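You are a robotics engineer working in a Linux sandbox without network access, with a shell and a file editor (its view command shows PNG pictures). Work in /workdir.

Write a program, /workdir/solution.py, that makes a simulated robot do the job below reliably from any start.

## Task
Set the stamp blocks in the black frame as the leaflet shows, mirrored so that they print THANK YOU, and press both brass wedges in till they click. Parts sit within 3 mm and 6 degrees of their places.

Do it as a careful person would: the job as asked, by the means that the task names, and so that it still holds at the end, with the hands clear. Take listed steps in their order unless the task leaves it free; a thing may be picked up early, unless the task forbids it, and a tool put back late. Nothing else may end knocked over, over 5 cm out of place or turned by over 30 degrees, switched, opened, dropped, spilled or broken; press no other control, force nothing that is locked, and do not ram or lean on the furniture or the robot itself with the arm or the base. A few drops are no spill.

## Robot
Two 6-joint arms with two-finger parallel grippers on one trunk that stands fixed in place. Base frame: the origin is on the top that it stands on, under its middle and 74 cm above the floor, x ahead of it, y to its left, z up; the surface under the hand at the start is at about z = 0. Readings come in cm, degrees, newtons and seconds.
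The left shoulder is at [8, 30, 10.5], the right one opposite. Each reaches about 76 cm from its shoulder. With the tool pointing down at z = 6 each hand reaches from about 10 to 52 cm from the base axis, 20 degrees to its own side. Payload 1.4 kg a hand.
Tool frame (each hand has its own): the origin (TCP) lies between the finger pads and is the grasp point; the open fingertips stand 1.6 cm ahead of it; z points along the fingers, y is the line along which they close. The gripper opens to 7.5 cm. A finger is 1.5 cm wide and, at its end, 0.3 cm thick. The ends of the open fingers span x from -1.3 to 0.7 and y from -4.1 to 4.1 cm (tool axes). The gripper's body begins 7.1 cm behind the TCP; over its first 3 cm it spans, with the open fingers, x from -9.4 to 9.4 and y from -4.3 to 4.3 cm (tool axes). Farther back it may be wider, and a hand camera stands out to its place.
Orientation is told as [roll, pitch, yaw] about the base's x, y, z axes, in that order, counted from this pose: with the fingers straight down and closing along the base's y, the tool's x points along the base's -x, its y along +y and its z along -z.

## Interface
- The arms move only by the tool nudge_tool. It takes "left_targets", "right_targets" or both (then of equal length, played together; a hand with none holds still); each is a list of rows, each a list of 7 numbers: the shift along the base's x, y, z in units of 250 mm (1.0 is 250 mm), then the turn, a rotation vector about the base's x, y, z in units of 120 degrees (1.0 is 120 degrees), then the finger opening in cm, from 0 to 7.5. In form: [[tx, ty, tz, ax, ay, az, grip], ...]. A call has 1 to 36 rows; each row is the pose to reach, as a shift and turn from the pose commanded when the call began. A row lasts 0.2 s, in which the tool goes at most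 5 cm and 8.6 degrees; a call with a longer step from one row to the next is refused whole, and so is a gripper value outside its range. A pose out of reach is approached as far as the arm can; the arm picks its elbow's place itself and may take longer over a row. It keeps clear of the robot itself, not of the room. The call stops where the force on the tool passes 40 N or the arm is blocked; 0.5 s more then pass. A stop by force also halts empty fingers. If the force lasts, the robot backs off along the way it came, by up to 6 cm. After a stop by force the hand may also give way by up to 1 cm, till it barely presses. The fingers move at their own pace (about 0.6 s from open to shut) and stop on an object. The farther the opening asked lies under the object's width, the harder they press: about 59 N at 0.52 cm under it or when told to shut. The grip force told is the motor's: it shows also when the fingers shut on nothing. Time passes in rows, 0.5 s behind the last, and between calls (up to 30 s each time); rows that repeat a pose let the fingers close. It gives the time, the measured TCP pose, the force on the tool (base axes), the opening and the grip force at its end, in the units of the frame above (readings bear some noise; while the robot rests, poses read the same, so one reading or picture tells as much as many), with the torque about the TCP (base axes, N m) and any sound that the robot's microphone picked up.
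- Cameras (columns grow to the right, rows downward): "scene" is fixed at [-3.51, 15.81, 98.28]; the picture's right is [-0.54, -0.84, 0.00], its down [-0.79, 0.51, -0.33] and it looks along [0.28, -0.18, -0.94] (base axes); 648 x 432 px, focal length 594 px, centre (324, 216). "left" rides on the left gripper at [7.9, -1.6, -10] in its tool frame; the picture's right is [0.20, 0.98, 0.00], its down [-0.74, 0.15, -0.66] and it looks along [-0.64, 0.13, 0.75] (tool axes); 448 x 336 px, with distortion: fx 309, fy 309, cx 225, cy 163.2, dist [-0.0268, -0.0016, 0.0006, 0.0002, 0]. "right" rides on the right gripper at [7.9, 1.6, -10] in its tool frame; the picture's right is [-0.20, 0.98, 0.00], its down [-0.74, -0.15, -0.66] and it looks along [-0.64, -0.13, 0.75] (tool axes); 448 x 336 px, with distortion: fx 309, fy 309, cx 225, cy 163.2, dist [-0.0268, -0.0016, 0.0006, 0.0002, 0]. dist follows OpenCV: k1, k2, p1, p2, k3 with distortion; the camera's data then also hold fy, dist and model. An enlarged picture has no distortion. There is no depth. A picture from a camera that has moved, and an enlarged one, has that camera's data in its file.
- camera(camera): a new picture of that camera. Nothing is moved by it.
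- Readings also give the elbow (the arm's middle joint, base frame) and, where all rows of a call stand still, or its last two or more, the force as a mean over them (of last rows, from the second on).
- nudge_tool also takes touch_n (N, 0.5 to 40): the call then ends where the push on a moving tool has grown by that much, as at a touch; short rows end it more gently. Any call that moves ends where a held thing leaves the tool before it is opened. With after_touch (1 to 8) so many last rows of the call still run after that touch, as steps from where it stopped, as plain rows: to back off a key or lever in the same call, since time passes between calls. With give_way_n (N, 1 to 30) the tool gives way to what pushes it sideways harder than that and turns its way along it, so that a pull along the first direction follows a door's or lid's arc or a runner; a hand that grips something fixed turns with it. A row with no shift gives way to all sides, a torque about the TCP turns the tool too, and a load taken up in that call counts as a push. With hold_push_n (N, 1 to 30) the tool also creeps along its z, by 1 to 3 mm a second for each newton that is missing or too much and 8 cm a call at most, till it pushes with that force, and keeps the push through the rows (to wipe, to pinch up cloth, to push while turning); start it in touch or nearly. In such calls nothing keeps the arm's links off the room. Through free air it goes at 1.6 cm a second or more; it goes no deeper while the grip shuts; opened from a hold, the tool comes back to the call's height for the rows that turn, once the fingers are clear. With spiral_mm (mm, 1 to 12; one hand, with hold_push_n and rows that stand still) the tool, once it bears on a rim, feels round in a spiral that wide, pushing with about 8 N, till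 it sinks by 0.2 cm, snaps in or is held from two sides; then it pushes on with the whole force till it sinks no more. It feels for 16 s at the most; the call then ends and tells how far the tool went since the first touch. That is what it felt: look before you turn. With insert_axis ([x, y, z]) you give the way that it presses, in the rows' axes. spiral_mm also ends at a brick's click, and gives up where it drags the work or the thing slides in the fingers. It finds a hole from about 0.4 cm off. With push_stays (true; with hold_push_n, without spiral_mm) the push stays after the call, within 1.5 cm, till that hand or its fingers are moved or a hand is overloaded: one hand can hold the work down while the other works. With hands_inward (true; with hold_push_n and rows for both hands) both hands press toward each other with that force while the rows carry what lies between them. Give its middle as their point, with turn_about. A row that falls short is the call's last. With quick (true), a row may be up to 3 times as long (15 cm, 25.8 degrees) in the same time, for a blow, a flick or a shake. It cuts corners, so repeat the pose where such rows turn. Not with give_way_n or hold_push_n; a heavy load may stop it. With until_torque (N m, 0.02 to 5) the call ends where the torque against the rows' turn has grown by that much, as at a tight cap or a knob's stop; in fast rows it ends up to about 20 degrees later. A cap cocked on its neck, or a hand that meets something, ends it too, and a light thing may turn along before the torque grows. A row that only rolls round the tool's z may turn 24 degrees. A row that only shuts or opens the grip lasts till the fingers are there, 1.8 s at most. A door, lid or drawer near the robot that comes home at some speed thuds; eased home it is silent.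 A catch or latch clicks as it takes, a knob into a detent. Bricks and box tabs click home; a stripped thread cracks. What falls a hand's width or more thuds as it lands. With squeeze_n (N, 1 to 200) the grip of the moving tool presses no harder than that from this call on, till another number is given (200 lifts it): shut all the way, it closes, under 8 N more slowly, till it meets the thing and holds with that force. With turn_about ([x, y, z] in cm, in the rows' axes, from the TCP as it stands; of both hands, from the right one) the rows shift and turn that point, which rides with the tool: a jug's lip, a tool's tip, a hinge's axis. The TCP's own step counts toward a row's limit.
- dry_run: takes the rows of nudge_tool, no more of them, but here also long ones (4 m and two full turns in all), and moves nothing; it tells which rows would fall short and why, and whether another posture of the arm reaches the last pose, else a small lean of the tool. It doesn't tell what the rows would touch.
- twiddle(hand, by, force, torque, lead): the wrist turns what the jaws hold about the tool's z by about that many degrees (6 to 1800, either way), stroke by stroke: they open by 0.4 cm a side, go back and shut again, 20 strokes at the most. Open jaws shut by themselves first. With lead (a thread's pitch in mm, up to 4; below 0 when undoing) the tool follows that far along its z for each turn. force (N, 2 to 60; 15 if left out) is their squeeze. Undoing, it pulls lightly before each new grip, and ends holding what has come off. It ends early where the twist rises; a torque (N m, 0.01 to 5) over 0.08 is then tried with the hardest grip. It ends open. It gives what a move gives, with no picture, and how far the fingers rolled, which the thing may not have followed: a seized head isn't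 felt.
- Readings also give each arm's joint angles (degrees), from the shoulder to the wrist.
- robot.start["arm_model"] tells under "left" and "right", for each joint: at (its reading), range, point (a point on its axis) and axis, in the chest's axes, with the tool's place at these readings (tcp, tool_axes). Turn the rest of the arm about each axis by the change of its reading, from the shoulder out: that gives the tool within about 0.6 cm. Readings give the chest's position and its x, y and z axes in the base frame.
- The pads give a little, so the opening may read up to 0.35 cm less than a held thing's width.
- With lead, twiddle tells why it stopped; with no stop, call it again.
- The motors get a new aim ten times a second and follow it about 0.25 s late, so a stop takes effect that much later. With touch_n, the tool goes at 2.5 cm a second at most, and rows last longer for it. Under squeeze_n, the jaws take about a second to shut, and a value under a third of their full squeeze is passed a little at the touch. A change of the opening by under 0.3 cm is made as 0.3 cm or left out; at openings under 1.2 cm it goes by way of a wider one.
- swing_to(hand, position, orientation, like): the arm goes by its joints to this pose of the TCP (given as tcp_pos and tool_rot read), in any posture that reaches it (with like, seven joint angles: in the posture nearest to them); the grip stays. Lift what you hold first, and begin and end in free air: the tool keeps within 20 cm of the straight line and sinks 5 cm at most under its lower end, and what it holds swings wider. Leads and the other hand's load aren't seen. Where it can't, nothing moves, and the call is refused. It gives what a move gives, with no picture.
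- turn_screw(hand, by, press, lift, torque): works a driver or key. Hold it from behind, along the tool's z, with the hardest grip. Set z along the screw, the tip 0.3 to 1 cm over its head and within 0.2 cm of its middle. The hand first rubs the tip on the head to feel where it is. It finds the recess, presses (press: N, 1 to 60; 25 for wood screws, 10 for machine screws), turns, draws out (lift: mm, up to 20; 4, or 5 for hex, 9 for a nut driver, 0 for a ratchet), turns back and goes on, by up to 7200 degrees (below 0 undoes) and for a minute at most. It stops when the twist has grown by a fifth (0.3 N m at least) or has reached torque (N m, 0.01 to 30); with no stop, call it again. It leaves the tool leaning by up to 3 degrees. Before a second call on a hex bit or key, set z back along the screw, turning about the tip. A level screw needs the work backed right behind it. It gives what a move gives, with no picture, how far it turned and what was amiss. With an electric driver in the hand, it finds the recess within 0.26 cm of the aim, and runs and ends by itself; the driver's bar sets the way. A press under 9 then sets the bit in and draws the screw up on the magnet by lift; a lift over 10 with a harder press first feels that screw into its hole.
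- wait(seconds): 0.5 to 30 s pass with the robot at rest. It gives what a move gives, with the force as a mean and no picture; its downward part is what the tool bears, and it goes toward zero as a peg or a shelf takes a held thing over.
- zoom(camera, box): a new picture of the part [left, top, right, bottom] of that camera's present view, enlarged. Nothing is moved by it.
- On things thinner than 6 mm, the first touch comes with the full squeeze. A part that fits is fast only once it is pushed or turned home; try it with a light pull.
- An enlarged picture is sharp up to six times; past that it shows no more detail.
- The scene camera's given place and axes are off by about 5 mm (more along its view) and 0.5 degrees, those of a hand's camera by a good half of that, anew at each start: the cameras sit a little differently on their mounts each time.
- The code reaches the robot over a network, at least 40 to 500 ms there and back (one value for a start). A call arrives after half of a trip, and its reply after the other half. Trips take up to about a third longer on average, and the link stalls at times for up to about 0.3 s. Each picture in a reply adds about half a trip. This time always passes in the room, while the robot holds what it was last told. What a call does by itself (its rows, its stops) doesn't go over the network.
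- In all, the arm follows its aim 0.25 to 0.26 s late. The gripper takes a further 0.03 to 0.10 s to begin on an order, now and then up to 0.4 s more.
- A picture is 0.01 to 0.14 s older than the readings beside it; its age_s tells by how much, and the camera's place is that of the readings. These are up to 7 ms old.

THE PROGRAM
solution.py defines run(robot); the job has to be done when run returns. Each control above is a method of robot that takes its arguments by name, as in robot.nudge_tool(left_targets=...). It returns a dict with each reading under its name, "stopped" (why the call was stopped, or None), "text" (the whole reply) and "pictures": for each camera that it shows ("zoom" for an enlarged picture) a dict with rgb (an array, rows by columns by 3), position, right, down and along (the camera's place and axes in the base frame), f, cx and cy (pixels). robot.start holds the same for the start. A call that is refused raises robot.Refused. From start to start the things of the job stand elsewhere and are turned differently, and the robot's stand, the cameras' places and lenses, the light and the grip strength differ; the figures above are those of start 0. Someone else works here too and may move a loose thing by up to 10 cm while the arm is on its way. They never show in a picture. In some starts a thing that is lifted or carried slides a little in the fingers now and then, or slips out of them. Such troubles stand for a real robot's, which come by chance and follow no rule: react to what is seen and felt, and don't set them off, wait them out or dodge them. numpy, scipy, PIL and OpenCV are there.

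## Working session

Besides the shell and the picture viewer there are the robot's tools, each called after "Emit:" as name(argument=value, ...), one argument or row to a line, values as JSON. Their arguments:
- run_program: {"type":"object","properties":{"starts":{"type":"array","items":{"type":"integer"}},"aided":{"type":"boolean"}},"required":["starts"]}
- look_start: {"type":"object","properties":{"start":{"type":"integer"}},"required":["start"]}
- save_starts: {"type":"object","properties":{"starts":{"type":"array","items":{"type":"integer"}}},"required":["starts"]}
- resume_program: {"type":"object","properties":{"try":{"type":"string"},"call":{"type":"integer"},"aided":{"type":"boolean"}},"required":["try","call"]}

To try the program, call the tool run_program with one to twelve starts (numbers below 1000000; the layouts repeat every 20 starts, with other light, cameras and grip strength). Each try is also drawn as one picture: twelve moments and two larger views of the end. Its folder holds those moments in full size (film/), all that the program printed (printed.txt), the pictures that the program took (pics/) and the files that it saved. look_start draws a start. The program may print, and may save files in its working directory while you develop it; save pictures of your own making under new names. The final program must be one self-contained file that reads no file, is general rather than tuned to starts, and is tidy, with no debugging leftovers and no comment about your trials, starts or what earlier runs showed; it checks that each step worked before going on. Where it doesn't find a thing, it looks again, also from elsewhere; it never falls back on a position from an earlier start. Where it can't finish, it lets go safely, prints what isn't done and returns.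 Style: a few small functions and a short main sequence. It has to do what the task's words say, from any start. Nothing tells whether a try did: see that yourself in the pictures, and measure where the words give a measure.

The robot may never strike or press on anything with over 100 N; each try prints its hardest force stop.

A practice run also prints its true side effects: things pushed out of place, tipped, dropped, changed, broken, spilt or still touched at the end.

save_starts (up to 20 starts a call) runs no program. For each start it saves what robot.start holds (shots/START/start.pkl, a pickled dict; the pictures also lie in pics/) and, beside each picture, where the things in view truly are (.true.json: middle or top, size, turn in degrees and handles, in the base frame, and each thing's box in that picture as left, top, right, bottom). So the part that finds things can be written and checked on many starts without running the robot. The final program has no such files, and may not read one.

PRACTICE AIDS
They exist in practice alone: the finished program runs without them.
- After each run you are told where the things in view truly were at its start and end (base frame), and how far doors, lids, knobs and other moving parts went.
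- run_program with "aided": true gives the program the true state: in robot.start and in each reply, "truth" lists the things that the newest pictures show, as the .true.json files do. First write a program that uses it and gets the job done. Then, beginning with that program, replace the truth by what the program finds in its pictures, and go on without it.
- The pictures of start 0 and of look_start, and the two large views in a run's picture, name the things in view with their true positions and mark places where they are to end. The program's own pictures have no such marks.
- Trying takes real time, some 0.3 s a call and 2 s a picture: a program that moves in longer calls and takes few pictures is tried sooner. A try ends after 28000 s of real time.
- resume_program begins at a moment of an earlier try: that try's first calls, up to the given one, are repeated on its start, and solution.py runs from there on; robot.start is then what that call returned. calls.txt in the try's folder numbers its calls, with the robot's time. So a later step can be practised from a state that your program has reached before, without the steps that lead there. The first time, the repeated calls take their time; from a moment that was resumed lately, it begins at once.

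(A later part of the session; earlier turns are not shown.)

View /workdir/pics/m2.png

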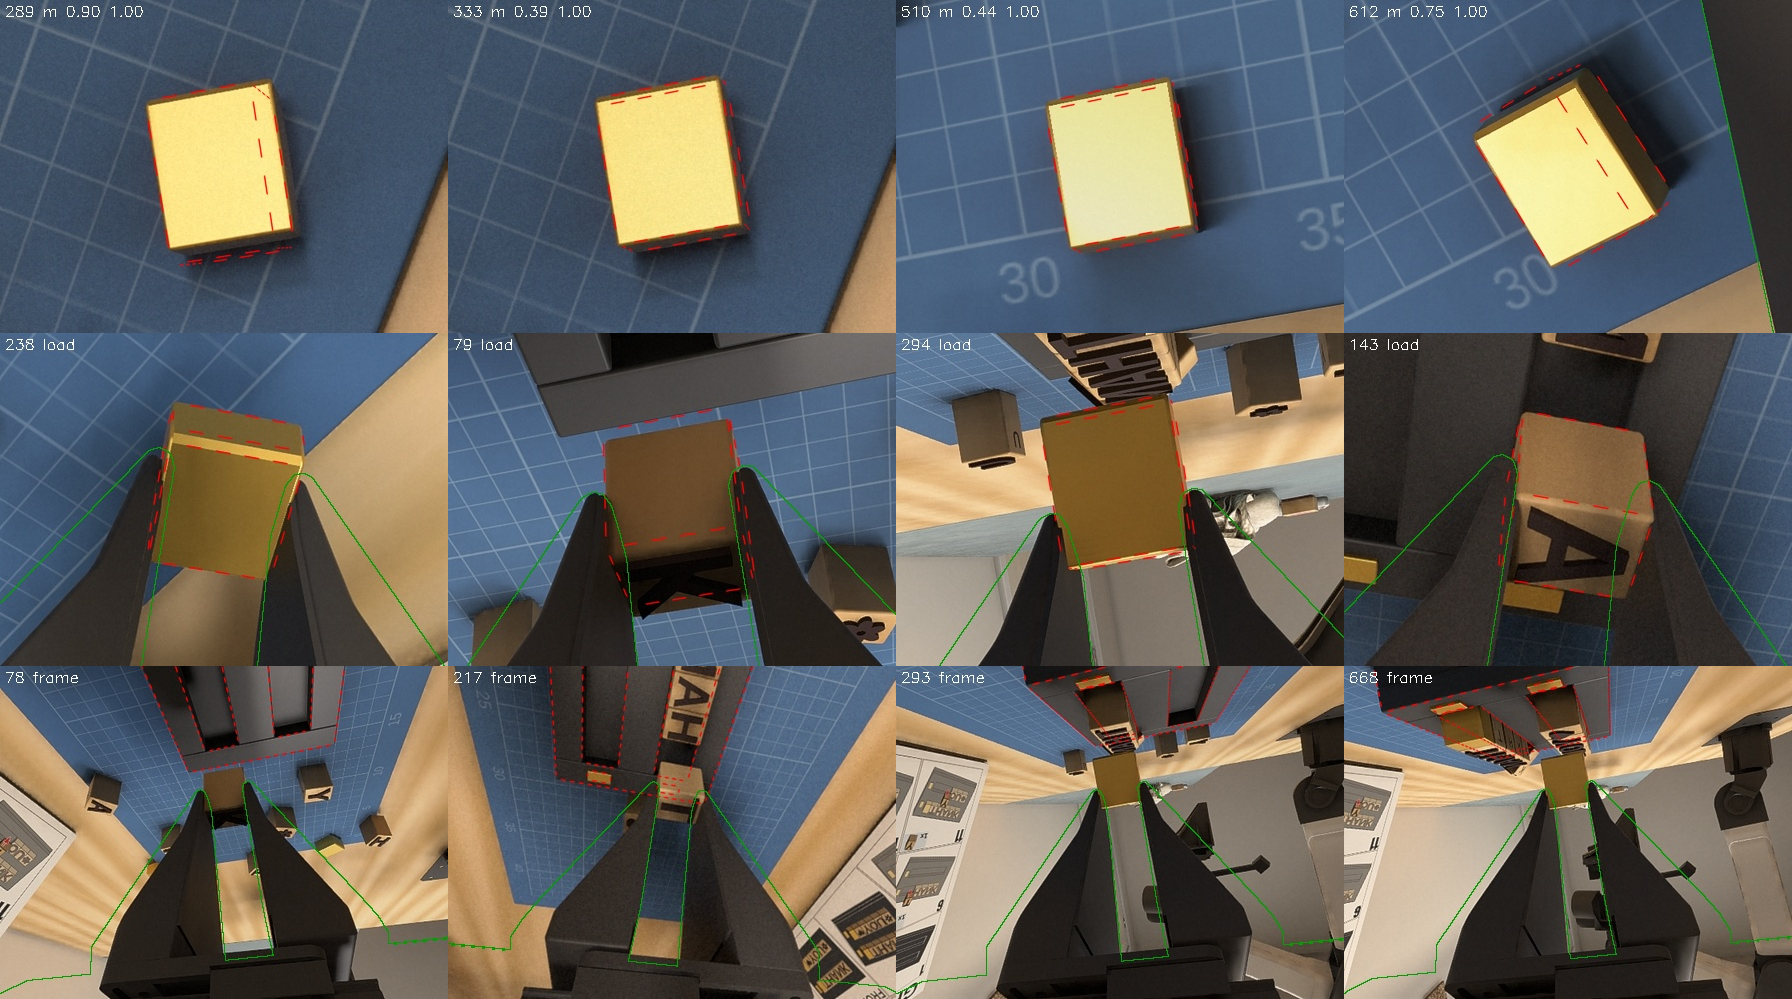

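View /workdir/runs/012_start7/film.png

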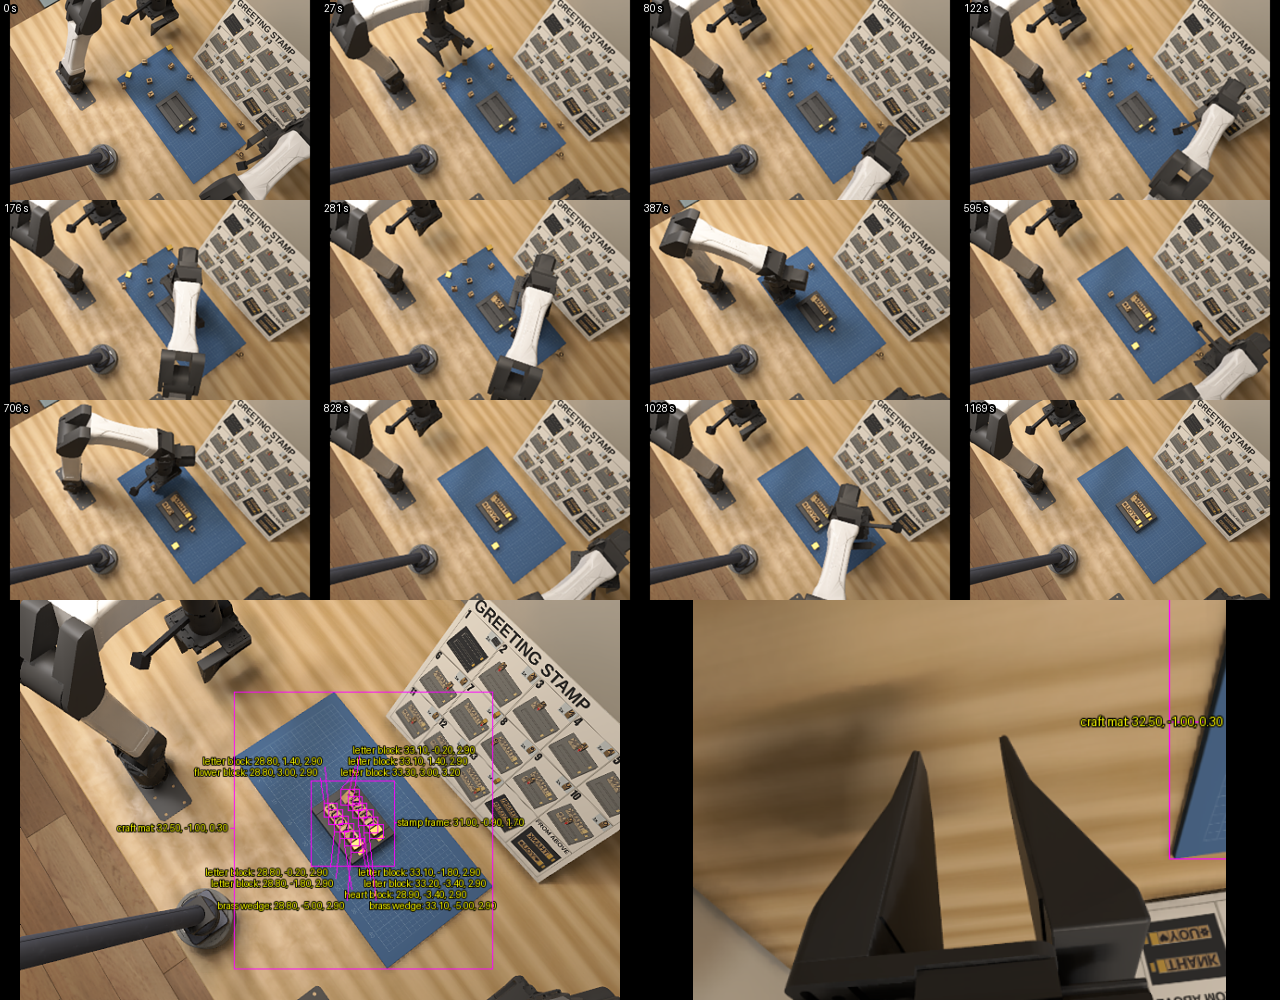

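```bash
cd /workdir; ls; ls dev dev/src; wc -l dev/src/*.py
```

```text
dev
pics
runs
shots
solution.py
start0
dev:
__pycache__
a1.py
a2.py
a3.py
a4.py
a5.py
a6.py
a7.py
build.py
cal.pkl
dbg.py
ds.py
gly.pkl
grid0.py
kin0.py
mar.pkl
mont.py
or.pkl
rec.pkl
sol.py
sp.pkl
src
t_dim.py
t_fit.py
t_fr.py
t_gly.py
t_lock.py
t_mar.py
t_mar2.py
t_mar3.py
t_or.py
t_or2.py
t_or3.py
t_plan.py
t_plan2.py
t_rec.py
t_rec2.py
t_sp.py
t_wd.py
t_wd2.py
up.pkl
x_dbg.py
x_probe.py
x_survey.py

dev/src:
a_head.py
b_kin.py
c_view.py
d_parts.py
e_room.py
f_arm.py
g_scan.py
h_plan.py
i_work.py
j_main.py
   59 dev/src/a_head.py
  118 dev/src/b_kin.py
  171 dev/src/c_view.py
  326 dev/src/d_parts.py
   91 dev/src/e_room.py
  180 dev/src/f_arm.py
   99 dev/src/g_scan.py
  128 dev/src/h_plan.py
  135 dev/src/i_work.py
   15 dev/src/j_main.py
 1322 total
```

```bash
cd /workdir; cat dev/src/a_head.py dev/src/b_kin.py dev/src/c_view.py dev/src/d_parts.py
```

```text
"""Sets the stamp blocks and the two wedges in the frame, in the leaflet's order.

The grid on the craft mat tells where a hand's camera truly is, and so calibrates the arms as they
work. Parts are measured by fitting boxes to their edges. A planner finds the grips, with stops on
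the mat where a part has to be stood up, turned round or passed to the other hand.
Lengths are in cm, angles in degrees; poses are 4 x 4 matrices, often stacked.
"""
import cv2
import numpy as np
from scipy import ndimage
from scipy.spatial.transform import Rotation

X, Y, Z = np.eye(3)
norm = np.linalg.norm
inv = np.linalg.inv


class Trouble(Exception):
    """A step did not work out."""


# ---------------------------------------------------------------- poses

def pose(place=(0, 0, 0), axes=np.eye(3)):
    place = np.asarray(place, float)
    out = np.zeros(np.broadcast_shapes(place.shape[:-1], axes.shape[:-2]) + (4, 4))
    out[..., :3, :3], out[..., :3, 3], out[..., 3, 3] = axes, place, 1
    return out


def turn(axis, degrees=1.0):
    vectors = np.radians(np.asarray(degrees, float))[..., None] * axis
    return pose(axes=Rotation.from_rotvec(vectors.reshape(-1, 3)).as_matrix().reshape(vectors.shape + (3,)))


def stepped(frames, step):
    """The poses shifted by step[:3] and turned about their own origin by the vector step[3:]."""
    return pose(frames[..., :3, 3] + step[..., :3], (turn(step[..., 3:]) @ frames)[..., :3, :3])


def between(first, second):
    """The step that leads from the first pose to the second."""
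    axes = second[..., :3, :3] @ np.swapaxes(first[..., :3, :3], -1, -2)
    vectors = Rotation.from_matrix(axes.reshape(-1, 3, 3)).as_rotvec(degrees=True)
    return np.concatenate([second[..., :3, 3] - first[..., :3, 3], vectors.reshape(axes.shape[:-1])], -1)


def carried(frames, points):
    return points @ np.swapaxes(frames[..., :3, :3], -1, -2) + frames[..., None, :3, 3]


def unit(vectors):
    return vectors / np.maximum(norm(vectors, axis=-1, keepdims=True), 1e-9)


def lattice(*values):
    return np.stack(np.meshgrid(*values, indexing='ij'), -1).reshape(-1, len(values))


# ---------------------------------------------------------------- the arms' build

DOWN = turn(Y, 180)
SHOULDER = np.array([2.0, 0, 10.5])
UPPER_ARM, FOREARM, FOREARM_BEND, WRIST = 26.4, 25.22, 13.76, 7.4
TCP = np.array([4.39, 0, 16.63])
LOWEST = np.array([-140, -88, 22, -88, -88, -118])
HIGHEST = np.array([140, 118, 175, 88, 88, 118])


def forward(joints):
    """Tool pose and the poses of the six joints, seen from the arm's foot."""
    swing, shoulder, elbow, wrist, roll, spin = np.moveaxis(joints, -1, 0)
    links = [turn(Z, swing)]
    for offset, axis, angle in ((SHOULDER, Y, shoulder), (UPPER_ARM * Z, Y, elbow - FOREARM_BEND),
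                                (FOREARM * Z, Y, wrist + FOREARM_BEND - 180), (-WRIST * Z, X, roll), (0 * Z, Z, spin)):
        links.append(links[-1] @ pose(offset) @ turn(axis, angle))
    return links[-1] @ DOWN @ pose(TCP), np.stack(links, -3)


def backward(tool):
    """Joint angles for tool poses seen from the arm's foot; not a number where it is too far."""
    centre = tool[..., :3, 3] - tool[..., :3, :3] @ TCP
    swing = np.degrees(np.arctan2(centre[..., 1], centre[..., 0]))
    axes = turn(Z, -swing) @ tool @ DOWN
    pitch = np.arctan2(axes[..., 0, 2], axes[..., 2, 2])
    out = norm(centre[..., :2], axis=-1) + WRIST * np.sin(pitch) - SHOULDER[0]
    up = centre[..., 2] + WRIST * np.cos(pitch) - SHOULDER[2]
    cosine = (out ** 2 + up ** 2 - UPPER_ARM ** 2 - FOREARM ** 2) / (2 * UPPER_ARM * FOREARM)
    bend = np.arccos(np.where(np.abs(cosine) < 1, cosine, np.nan))
    shoulder = np.arctan2(out, up) - np.arctan2(FOREARM * np.sin(bend), UPPER_ARM + FOREARM * np.cos(bend))
    shoulder, elbow = np.degrees(shoulder), np.degrees(bend) + FOREARM_BEND
    roll = np.degrees(np.arcsin(np.clip(-axes[..., 1, 2], -1, 1)))
    spin = np.degrees(np.arctan2(axes[..., 1, 0], axes[..., 1, 1]))
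    return np.stack([swing, shoulder, elbow, np.degrees(pitch) + 180 - shoulder - elbow, roll, spin], -1)


def joint_room(joints):
    """Degrees left to the nearest end of a joint's range."""
    return np.nan_to_num(np.minimum(joints - LOWEST, HIGHEST - joints).min(-1), nan=-90)


class Calibration:
    """A Kalman filter for what parts an arm's readings from the truth.

    Its state has six numbers each for: the foot's pose, the camera's mount, and per joint the
    offset, the sag under the hand's weight, the play taken up by that weight, the play taken up
    by the last move, and a rest that is forgotten as the joint moves on.
    """
    MEAN = np.array([[0, 0, -.3, 0, -.8, 0], [0] * 6, [0] * 6, [0, .012, .006, .03, .035, 0],
                     [0, 0, 0, .05, .07, .04], [-.1, -.02, 0, 0, -.04, -.03], [0] * 6])
    SPREAD = np.array([[1.5, 1.5, .4, .5, .5, 1], [.25] * 6, [.8, .5, .6, 2.5, 2.5, 3.5], [0, .008, .008, .01, .012, 0],
                       [0, 0, 0, .06, .06, .1], [.05, .04, .04, .04, .05, .08], [.07, .05, .07, .1, .1, .15]])

    def __init__(self, foot, mount):
        self.foot, self.mount = foot, mount
        self.state = self.MEAN.copy()
        self.covariance = np.diag(self.SPREAD.ravel() ** 2)
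        self.joints, self.heading = np.zeros(6), np.zeros(6)

    def heading_for(self, joints):
        return np.clip(self.heading + (joints - self.joints) / .4, -1, 1)

    def moved(self, joints):
        keep = np.ones((7, 6))
        keep[6] = np.exp(-np.abs(joints - self.joints) / 25 - norm(joints - self.joints) / 100)
        self.state *= keep
        self.covariance = self.covariance * np.outer(keep, keep) + np.diag(((1 - keep ** 2) * self.SPREAD ** 2).ravel())
        self.joints, self.heading = joints, self.heading_for(joints)

    def errors(self, joints, state):
        tool, links = forward(joints)
        weight = carried(tool, np.array([[-3.8, 0, -11]]))
        axes = (links[..., :3, :3] @ np.array([Z, Y, Y, Y, X, Z])[..., None])[..., 0]
        lever = -np.cross(axes, weight - links[..., :3, 3])[..., 2]
        terms = np.stack(np.broadcast_arrays(1.0, lever, np.tanh(lever / .2), self.heading_for(joints), 1.0), -2)
        return (state[..., 2:, :] * terms).sum(-2)

    def tool(self, joints, state=None):
        """Where the tool truly is at these joint readings."""
        state = self.state if state is None else state
        return stepped(self.foot, state[..., 0, :]) @ forward(joints + self.errors(joints, state))[0]

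    def camera(self, joints, state=None):
        state = self.state if state is None else state
        return self.tool(joints, state) @ stepped(self.mount, state[..., 1, :])

    def joints_for(self, tool, rough=False):
        """The joint readings at which the tool truly has these poses."""
        joints = backward(inv(stepped(self.foot, self.state[0])) @ tool)
        near = joints - self.state[2]
        return near if rough else joints - self.errors(np.nan_to_num(near), self.state)

    def slopes(self, state):
        camera = self.camera(self.joints, state)
        nudged = self.camera(self.joints, state + 1e-4 * np.eye(42).reshape(42, 7, 6))
        return camera, between(camera, nudged).T / 1e-4

    def doubt(self):
        """Covariance of the camera's pose."""
        slopes = self.slopes(self.state)[1]
        return slopes @ self.covariance @ slopes.T

    def learn(self, seen, noise):
        """Takes in a measured camera pose, unless it is too far from the expected one."""
        state = self.state
        for _ in range(3):
            camera, slopes = self.slopes(state)
            surprise = between(camera, seen) + slopes @ (state - self.state).ravel()
            weights = inv(slopes @ self.covariance @ slopes.T + noise)
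            gain = self.covariance @ slopes.T @ weights
            state = self.state + (gain @ surprise).reshape(7, 6)
        if surprise @ weights @ surprise > 80:
            return False
        self.state, self.covariance = state, self.covariance - gain @ slopes @ self.covariance
        return True


# ---------------------------------------------------------------- pictures

MAT = np.array([24, 12, .6])
GRID = np.array([22, 10])


class View:
    """A picture, with its camera's pose and lens, and what in it is hidden by the fingers."""

    def __init__(self, picture):
        self.rgb = picture['rgb']
        self.focal, self.centre = picture['f'], np.array([picture['cx'], picture['cy']])
        axes = np.stack([picture[name] for name in ('right', 'down', 'along')], 1)
        self.pose = pose(picture['position'], Rotation.from_matrix(axes).as_matrix())
        self.size = np.array(self.rgb.shape[1::-1])
        self.free = np.ones(self.rgb.shape[:2], np.uint8)
        self.shade = np.log(self.rgb.astype(np.float32) + 10)
        self.tones = self.shade @ np.float32([[.4, .7, .7], [.4, 0, -.7], [.2, -.7, 0]])
        self.grey = cv2.GaussianBlur(self.tones[..., 0], (0, 0), 1)
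        self.warmth = cv2.GaussianBlur(self.shade[..., 0] - self.shade[..., 2], (0, 0), 1.2)
        self.on_mat = cv2.erode((self.warmth < -.22).astype(np.float32), np.ones((5, 5)))

    @property
    def eye(self):
        return self.pose[:3, 3]

    def pixels(self, points):
        local = (points - self.eye) @ self.pose[:3, :3]
        return local[..., :2] / np.maximum(local[..., 2:], .1) * self.focal + self.centre

    def rays(self, pixels):
        return np.concatenate([(pixels - self.centre) / self.focal, np.ones(pixels.shape[:-1] + (1,))], -1)

    def ground(self, pixels, height):
        rays = self.rays(pixels) @ self.pose[:3, :3].T
        return self.eye + rays * (height - self.eye[2]) / np.minimum(rays[..., 2:], -1e-3)

    def shows(self, points):
        return sample(self.free, self.pixels(points)) > 0

    def colours(self):
        """Masks of the mat's blue, of wood and brass, and of what has no colour."""
        mat, warm = self.warmth < -.22, self.warmth > .29
        return [mask & (self.free > 0) for mask in (mat, warm, ~mat & ~warm)]


def sample(image, pixels):
    """The image's values at these pixels; zero outside."""
    flat = np.clip(pixels, -9, 9999).reshape(-1, 2).astype(np.float32)
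    padded = np.concatenate([flat, np.zeros((-len(flat) % 512 + 512, 2), np.float32)]).reshape(-1, 512, 2)
    values = cv2.remap(image, padded, None, cv2.INTER_LINEAR)
    return values.reshape((-1,) + image.shape[2:])[:len(flat)].reshape(pixels.shape[:-1] + image.shape[2:])


def find_pattern(votes, pattern, middle, reach, turns):
    """The level pose near middle at which a pattern of (x, y, half x, half y, weight) gathers most votes."""
    step, best = .25, (-np.inf, None)
    xs, ys = (np.arange(-side, side + .01, step) for side in reach)
    for angle in turns:
        frame = middle @ turn(Z, angle)
        points = carried(frame, lattice(xs, ys, [0]))
        above = votes(points).reshape(len(xs), len(ys)).astype(np.float32)
        score = sum(weight * ndimage.shift(cv2.boxFilter(above, -1, (int(2 * hy / step) | 1, int(2 * hx / step) | 1),
                                                         normalize=False, borderType=cv2.BORDER_CONSTANT),
                                           (-x / step, -y / step), order=0) for x, y, hx, hy, weight in pattern)
        if score.max() > best[0]:
            best = score.max(), pose(points[score.argmax()], frame[:3, :3])
    return best[1]


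def find_mat(view):
    """The pose of the mat's upper face, with x along its long side, to the robot's right."""
    blue, warm, _ = view.colours()
    image = blue.astype(np.float32) - warm
    pattern = [(0, 0, *MAT[:2], 2), (0, 0, *MAT[:2] + 2, -1)]
    found = pose([28, 0, MAT[2]]) @ turn(Z, -90)
    for reach, turns in (((50, 32), np.arange(-40, 41, 4)), ((30, 18), np.arange(-3, 3.1, .5))):
        found = find_pattern(lambda points: sample(image, view.pixels(points)), pattern, found, reach, turns)
    return found


def grid_marks(view):
    """Rays to points on the mat's light lines, the planes through those lines, and their strength."""
    grey, inside = view.shade[..., :2].mean(-1), view.on_mat * view.free > 0
    gx, gy, gxx, gxy, gyy = (ndimage.gaussian_filter(grey, 1.1, order=order, truncate=5)
                             for order in ((0, 1), (1, 0), (0, 2), (1, 1), (2, 0)))
    ridge = np.maximum(-gxx - gyy, 0) * inside
    angle = np.arctan2(*(cv2.GaussianBlur(term * ridge, (0, 0), 1.5) for term in (-2 * gxy, gyy - gxx))) / 2
    nx, ny = np.cos(angle), np.sin(angle)
    strength = -(gxx * nx * nx + 2 * gxy * nx * ny + gyy * ny * ny)
    offset = (gx * nx + gy * ny) / np.maximum(strength, 1e-6)
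    on = inside & (strength > .006) & (np.abs(offset) < .55) & (np.abs(gxx + gyy + strength) < .3 * strength)
    rays = view.rays(np.argwhere(on)[:, ::-1] + np.c_[nx[on], ny[on]] * offset[on][:, None])
    return rays, unit(np.cross(rays, np.c_[-ny[on], nx[on], 0 * nx[on]])), strength[on]


def square_up(camera, planes, weights):
    """Turns the camera till the lines run along the mat's axes; tells which axis each line crosses."""
    start = camera
    for scale in (.15, .1, .06, .05, .05, .05):
        normals = planes @ camera[:3, :3].T
        runs = np.abs(normals[:, :2]).argmin(1)
        errors, slopes = (normals * np.eye(3)[runs]).sum(1), np.cross(normals, np.eye(3)[runs])
        trust, hold = weights / (1 + (errors / scale) ** 2) ** 2, .01 * weights.sum()
        step = np.linalg.solve(slopes.T * trust @ slopes + hold * np.eye(3),
                               -slopes.T @ (trust * errors) - hold * np.radians(between(start, camera)[3:]))
        camera = stepped(camera, np.r_[0, 0, 0, np.degrees(step)])
    return camera, np.eye(3)[1 - runs], np.abs(errors) < .15


def fit_grid(camera, rays, across, weights):
    """Moves the camera till the marks lie on whole centimetres, from a good patch outward."""
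    flat = rays @ camera[:3, :3].T
    flat = flat / -flat[:, 2:]
    apart = norm(flat - flat[::len(flat) // 40, None], axis=2) * camera[2, 3]
    apart = apart[((apart < 3) * weights @ across[:, :2]).min(1).argmax()]
    heights = camera[2, 3] + np.arange(-3, 3, .1)
    waves = np.exp(2j * np.pi * heights[:, None] * (flat * across).sum(1) - (apart / 3) ** 2) * weights @ across[:, :2]
    best = np.abs(waves).sum(1).argmax()
    shift = (.5 - np.angle(waves[best]) / 2 / np.pi - camera[:2, 3]) % 1 - .5
    camera = pose([*camera[:2, 3] + shift, heights[best]], camera[:3, :3])
    for scale, reach in zip((.25, .15, .15, .15, .15, .15, .15, .12, .1, .07, .05, .04, .04),
                            (3, 3, 4, 5.5, 7, 9, 12, 16, 25, 99, 99, 99, 99)):
        ways = rays @ camera[:3, :3].T
        depths = camera[2, 3] / -ways[:, 2]
        marks = camera[:3, 3] + ways * depths[:, None]
        errors = ((marks * across).sum(1) + .5) % 1 - .5
        pulls = across - Z * (ways * across).sum(1, keepdims=True) / ways[:, 2:]
        slopes = np.c_[pulls, np.radians(np.cross(marks - camera[:3, 3], pulls))]
        trust = weights * (apart < reach) / (depths * norm(pulls, axis=1) * (1 + (errors / scale) ** 2)) ** 2
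< truncated lines 308-415 >
...- ndimage.median_filter(slopes, (1, 17, 1), mode='mirror'), axis=-1)
    steps *= (1 - sample(view.on_mat, spots[:, :, 6])) * sample(view.free, spots).min(2)
    return normals, offsets / scale, steps / (steps + 3 * np.median(steps) + .004)


def fit(view, shape, start, spread, reach=.25, hiders=()):
    """The pose near start, within its covariance, that lays the shape's edges on the picture's.

    Also gives how far the picture bears it out (above zero if at all), and its share that is in view.
    """
    found, firmness = start, inv(spread)
    for window in np.geomspace(reach, .035, 6):
        points, halves, weights = shape.edges(found, view.eye)
        shown = (weights > 0) & view.shows(points + halves) & view.shows(points - halves) & ~hidden(points, view.eye, hiders)
        share = weights[shown].sum() / weights.sum()
        if shown.sum() < 6:
            return start, -1, share
        points, halves, weights = points[shown], halves[shown], weights[shown]
        normals, offsets, steps = edge_steps(view, points, halves, 2 * window)
        peaks = (steps[:, 1:-1] >= steps[:, :-2]) & (steps[:, 1:-1] > steps[:, 2:])
        merits = peaks * steps[:, 1:-1] * np.exp(-(offsets[1:-1] / (window + .02)) ** 2 / 2)
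        rows, best = np.arange(len(points)), merits.argmax(1)
        before, peak, after = (steps[rows, best + k] for k in range(3))
        errors = offsets[best + 1] + (offsets[1] - offsets[0]) * (after - before) / 2 / np.maximum(2 * peak - before - after, 1e-6)
        pulls = unit(np.cross(halves, points - view.eye))
        pulls *= np.sign(((view.pixels(points + .01 * pulls) - view.pixels(points)) * normals).sum(1))[:, None]
        slopes = np.c_[pulls, np.radians(np.cross(points - found[:3, 3], pulls))]
        trust, step = weights * merits.max(1) ** 2 / .015 ** 2, np.zeros(6)
        for _ in range(3):
            robust = trust / (1 + ((errors - slopes @ step) / (window / 2)) ** 2)
            step = np.linalg.solve(slopes.T * robust @ slopes + firmness, slopes.T @ (robust * errors) - firmness @ between(start, found))
        found = stepped(found, step)
    return found, weights @ (merits.max(1) - .5), share


def hidden(points, eye, boxes):
    """Which points lie behind one of the boxes, or nearly so."""
    out = np.zeros(len(points), bool)
    for frame, half in boxes:
        start, ends = carried(inv(frame), eye[None]), carried(inv(frame), points)
        cuts = (np.array([-1, 1])[:, None, None] * half - start) / (ends - start + 1e-9)
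        out |= cuts.min(0).max(1) < cuts.max(0).min(1).clip(None, .995)
    return out


def edge_maps(view, scale):
    """For twelve directions, how well each pixel of the picture, shrunk by scale, fits an edge."""
    shrunk = [cv2.resize(image, None, fx=scale, fy=scale, interpolation=cv2.INTER_AREA)
              for image in (view.tones, view.on_mat, view.free * np.float32(1))]
    sharp = cv2.GaussianBlur(shrunk[0], (0, 0), .6) - .7 * cv2.GaussianBlur(shrunk[0], (0, 0), 3)
    gx, gy = (cv2.Sobel(sharp, cv2.CV_32F, *order) / 8 for order in ((1, 0), (0, 1)))
    xx, xy, yy = ((a * b).sum(-1) for a, b in ((gx, gx), (gx, gy), (gy, gy)))
    size, angle = np.sqrt(xx + yy), np.arctan2(2 * xy, xx - yy) / 2
    free = cv2.erode(shrunk[2], np.ones((3, 3))) > .9
    size = size / (size + 2 * np.median(size) + .006) * (1 - shrunk[1]) * free
    maps = np.array([(size * (np.cos(angle - way) ** 12 - .1) - .15) * free
                     for way in np.radians(np.arange(0, 180, 15, dtype=np.float32))])
    maps = ndimage.gaussian_filter(ndimage.maximum_filter(maps, (1, 2, 2)), (0, .6, .6))
    return np.pad(maps, ((0, 0), (RIM, RIM), (RIM, RIM)))


def guesses(view, maps, scale, shape, turns, place, reach):
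    """The three best poses, by the picture's edges, within reach of a place and turned as one of turns."""
    span = int(reach * scale * view.focal / norm(place - view.eye))
    frames = pose(place) @ turns
    points, halves, weights = shape.edges(frames, view.eye)
    pixels = view.pixels(points)
    along = view.pixels(points + halves) - pixels
    ways = np.round(np.degrees(np.arctan2(along[..., 0], -along[..., 1])) / 15).astype(int) % 12
    corners = np.clip(np.round(pixels * scale).astype(int) + RIM - span, 0, np.array(maps.shape[:0:-1]) - 2 * span - 1)
    windows = np.lib.stride_tricks.sliding_window_view(maps, (2 * span + 1,) * 2, (1, 2))
    scores = np.array([np.tensordot(w[w > 0], windows[way[w > 0], at[w > 0, 1], at[w > 0, 0]], 1)
                       for w, way, at in zip(weights, ways, corners)])
    merits, out = scores.max((1, 2)), []
    for _ in range(3):
        best = merits.argmax()
        shift = (np.unravel_index(scores[best].argmax(), scores.shape[1:])[::-1] - np.array(span)) / scale
        out.append((merits[best], pose(view.ground(view.pixels(place) + shift, place[2]), turns[best, :3, :3])))
        merits[np.abs(np.einsum('ij,nik->njk', turns[best, :3, :3], turns[:, :3, :3])).diagonal(0, 1, 2).min(1) > .95] = -99
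    return out


# ---------------------------------------------------------------- the parts

ROWS = (('K', 'N', 'A', 'H', 'T', 'wedge'), ('flower', 'U', 'O', 'Y', 'heart', 'wedge'))
STROKES = {  # as they print, in tenths of a millimetre
    'K': [(-52, 77, -52, -77), (45, 77, -40, -10), (48, -77, -12, 5)],
    'N': [(-52, -77, -52, 77, -46, 77, 46, -77, 52, -77, 52, 77)],
    'A': [(-53, -77, 0, 77, 53, -77), (-30, -25, 30, -25)],
    'H': [(-50, 77, -50, -77), (50, 77, 50, -77), (-50, 3, 50, 3)],
    'T': [(-66, 66, 66, 66), (0, 66, 0, -77)],
    'U': [(-50, 77, -50, -25, -35, -55, 0, -65, 35, -55, 50, -25, 50, 77)],
    'O': [(0, 65, 30, 56, 49, 28, 53, 0, 49, -28, 30, -56, 0, -65, -30, -56, -49, -28, -53, 0, -49, 28, -30, 56, 0, 65)],
    'Y': [(-52, 77, 0, -8, 52, 77), (0, -8, 0, -77)],
    'flower': [(50, 0, 22, 13, 25, 46, 0, 26, -25, 46, -22, 13, -50, 0, -22, -13, -25, -46, 0, -26, 25, -46, 22, -13, 50, 0)],
    'heart': [(0, -42, -50, 25, -32, 47, 0, 25, 32, 47, 50, 25, 0, -42), (-28, 28, 0, -8, 28, 28)]}
NAMES = list(STROKES)
LABELLED = np.array([len(name) == 1 for name in NAMES])


def draw_signs():
    sheets = np.zeros((len(NAMES), 201, 201), np.float32)
    for sheet, strokes in zip(sheets, STROKES.values()):
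        cv2.polylines(sheet, [np.int32(stroke).reshape(-1, 2) + 100 for stroke in strokes], False, 1, 28)
    sheets[:, np.abs(np.arange(201) - 100) > 77] = sheets[:, :, np.abs(np.arange(201) - 100) > 66] = 0
    return ndimage.gaussian_filter(sheets, (0, 4, 4))


SIGNS = draw_signs()


def sign_match(view, face, raised, hiders):
    """How much better each sign explains a face (x and y as the sign prints) than bare wood does.

    It is either the raised sign on a block's top or the small flat one on its side.
    """
    scale, relief, contrast, play = (1, .2, .85, .05) if raised else (.4, 0, .6, .3)
    spots = lattice(np.linspace(-.7, .7, 29), np.linspace(-.9, .9, 37)) * (1 if raised else 1.2)
    points = carried(face, np.c_[spots * scale, 0 * spots[:, 0]])
    toward = unit(carried(inv(face), view.eye[None])[0])
    shown = view.shows(points) & ~hidden(points + .1 * face[:3, 2], view.eye, hiders)
    if toward[2] < .18 or shown.mean() < .4:
        return np.zeros(len(NAMES))
    shifts = lattice((-.06, 0, .06), np.arange(-play, .13, .06), [0]) @ face[:3, :3].T
    grey = sample(view.grey, view.pixels(points[shown] + shifts[:, None]))
    dark = ((np.percentile(grey, 80, axis=1, keepdims=True) - grey) / contrast).clip(0, 1.1)
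    pixels = ((spots[shown] + np.linspace(0, relief, 5)[:, None, None] * toward[:2] / toward[2]) * 100 + 100).clip(0, 200).astype(int)
    expected = SIGNS[:, pixels[..., 1], pixels[..., 0]].max(1)
    expected -= expected.mean(1, keepdims=True)
    gains = (2 * dark @ expected.T / shown.sum() - expected.var(1)).max(0)
    return gains * 10 * shown.mean() * min(1, 3 * (toward[2] - .15))


class Part:
    """A block or a wedge, with the evidence for each way of flipping it (rows) and for each name."""

    def __init__(self, shape, frame):
        self.shape, self.pose, self.seated = shape, frame, False
        self.evidence = np.zeros((4, len(NAMES) if shape is BLOCK else 1))
        self.seen_from = np.zeros((0, 3))

    @property
    def place(self):
        return self.pose[:3, 3]

    @property
    def name(self):
        """Its name, or None while that is in doubt."""
        if self.shape is WEDGE:
            return 'wedge'
        names = self.evidence.max(0)
        return NAMES[names.argmax()] if np.diff(np.sort(names)[-2:])[0] > .35 else None

    @property
    def twins(self):
        """The flips that make no difference."""
        return FLIPS[:2 if self.name == 'flower' else 1]

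    @property
    def sure(self):
        """Whether its name and the way it faces are beyond doubt."""
        ways = self.evidence.max(1)
        return self.name is not None and ways[0] - ways[len(self.twins):].max() > (.3 if self.shape is BLOCK else .5)

    def novelty(self, eyes):
        """How much a look from each of these points might add, from 0 to 1."""
        toward = unit(carried(inv(self.pose), eyes))
        telling = np.abs(toward[:, 1]).clip(0, .5) + np.abs(toward[:, 2]).clip(0, .5)
        return telling * norm(toward[:, None] - self.seen_from, axis=2).min(1, initial=1)

    def seen_at(self, view, found, hiders):
        """Takes a new pose, which may be flipped, and adds what the picture tells of signs or bevels."""
        turns = norm(between(self.pose, found @ FLIPS)[:, 3:], axis=1)
        found = found @ FLIPS[turns.argmin()]
        self.evidence *= .9 if turns.min() < 35 else 0
        self.evidence += [self.match(view, frame, hiders) for frame in found @ FLIPS]
        best = self.evidence.max(1).argmax()
        self.pose, self.evidence = found @ FLIPS[best], self.evidence[np.arange(4) ^ best]
        self.seen_from = np.r_[self.seen_from, unit(carried(inv(found), view.eye[None]))] @ FLIPS[best, :3, :3]

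    def match(self, view, frame, hiders):
        if self.shape is WEDGE:
            return [fit(view, WEDGE, frame, np.diag([.1, .1, .1, 1, 1, 1]) ** 2, .1, hiders)[1]]
        return (sign_match(view, frame @ pose(1.2 * Z, np.diag([-1, 1, 1])), True, hiders)
                + sign_match(view, frame @ pose([0, -1, .585]) @ turn(X, 90), False, hiders) * LABELLED)


def resting_turns(room, place):
    """The ways a part may rest there: on each face, and near the mat's rim also leaning on that."""
    level = (turn(Z, np.arange(0, 180, 10))[:, None] @ RESTS).reshape(-1, 4, 4)
    local, leans = carried(inv(room.mat), place[None])[0, :2], [pose()]
    for axis in np.flatnonzero((np.abs(np.abs(local) - MAT[:2] - .6) < 2) & (np.abs(local) < MAT[:2] + 2.6).all()):
        leans += list(turn(np.cross(Z, room.mat[:3, axis]) * np.sign(local[axis]), [13, 26]))
    return (np.array(leans)[:, None] @ level).reshape(-1, 4, 4)


def settled(view, room, shape, found, hiders):
    """Fits a part again, now resting on what lies under it."""
    axes = found[:3, :3]
    up = axes[:, np.abs(axes[2]).argmax()] * np.sign(axes[2, np.abs(axes[2]).argmax()])
    level = up[2] > np.cos(np.radians(6))
    if level:
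        found = stepped(found, np.r_[0, 0, 0, np.degrees(np.cross(up, Z))])
    corners = carried(found, shape.corners)
    heights = room.height(corners if not level else found[:3, 3] + lattice(*[(-.4, 0, .4)] * 2, [0]))
    drop = corners[:, 2].min() - heights[np.abs(heights - corners[:, 2].min()).argmin()]
    found = pose(view.ground(view.pixels(found[:3, 3]), found[2, 3] - drop), found[:3, :3])
    return fit(view, shape, found, np.diag([1, 1, .03] + [.3 if level else 4] * 2 + [10]) ** 2, .12, hiders)


def materials(view, frame, shape):
    """The shares of brass, of glare and of anything warm inside a shape's outline."""
    points = carried(frame, lattice(*[np.linspace(-.75, .75, 5)] * 3) * shape.half)
    red, green, blue = sample(view.shade, view.pixels(points[view.shows(points)])).T
    return np.sum([green - blue > .58, green > 5.55, (red - blue > .29) | (green > 5.55)], 1) / max(len(red), 1)


def merit(view, shape, found, support, hiders):
    """How likely a fitted part is, by its edges, its colour, its sign and its leaning."""
    brass, glare, warm = materials(view, found, shape)
    signs = [Part(BLOCK, found).match(view, frame, hiders).max() for frame in found @ FLIPS] if shape is BLOCK else []
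    leaning = np.abs(found[2, :3]).max() < np.cos(np.radians(6))
    return (support + .45 * max(signs + [0]) + (shape is WEDGE) * (1.2 * brass + .4 * glare - .25)
            - .4 * leaning - 4 * max(0, .4 - warm))


def find_part(view, room, place, hiders, known=None):
    """The likeliest part near a place, as (merit, share in view, shape, pose); a known one is favoured."""
    scale = min(1, 18 * norm(place - view.eye) / view.focal)
    maps, turns, results = edge_maps(view, scale), resting_turns(room, place), []
    starts = [] if known is None else [(known.shape, known.pose, .4)]
    for shape in (BLOCK, WEDGE):
        for _, guess in guesses(view, maps, scale, shape, turns, place, 1.3):
            if shape is BLOCK or materials(view, guess, shape)[:2].sum() > .1:
                starts += [(shape, start, 0) for start in guess @ FLIPS[:4 if shape is WEDGE else 1]]
    for shape, start, favour in starts:
        found = fit(view, shape, start, np.diag([1, 1, 1, 8, 8, 8]) ** 2, .25, hiders)[0]
        found, support, share = settled(view, room, shape, found, hiders)
        results.append((merit(view, shape, found, support, hiders), share, shape, found, favour))
    return max(results, key=lambda result: result[0] + result[4])[:4]


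def spots(view, room):
    """Places in a wide picture where a part seems to lie that isn't known yet."""
    maps, (_, warm, plain) = edge_maps(view, 1), view.colours()
    near_warm = cv2.dilate(warm.astype(np.uint8), np.ones((5, 5)))
    lines = ndimage.gaussian_filter((maps[:, RIM:-RIM, RIM:-RIM] - .1).clip(0) * near_warm, (0, 10, 10), truncate=2.5)
    corners = lines.sum(0) - np.abs(np.tensordot(np.exp(2j * np.pi * np.arange(12) / 12), lines, 1))
    peaks = np.argwhere((corners == ndimage.maximum_filter(corners, 21)) & (corners > .2))[:, ::-1]
    for place in view.ground(peaks, 1.4):
        around = view.pixels(carried(pose(place) @ turn(Z, np.arange(0, 360, 15)), 2.8 * X[None]))
        if (norm(place - view.eye) > 40 or sample(np.float32(plain), around).sum() > .65 * sample(view.free, around).sum()
                or hidden(place[None], view.eye, [(part.pose, part.shape.half + .5) for part in room.parts])):
            continue
        turns = resting_turns(room, place)
        score, guess = max((guesses(view, maps, 1, shape, turns, place, 1.3)[0] for shape in (BLOCK, WEDGE)), key=lambda entry: entry[0])
        if score > 1.2 and materials(view, guess, BLOCK)[2] > .3:
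            yield guess[:3, 3]
```

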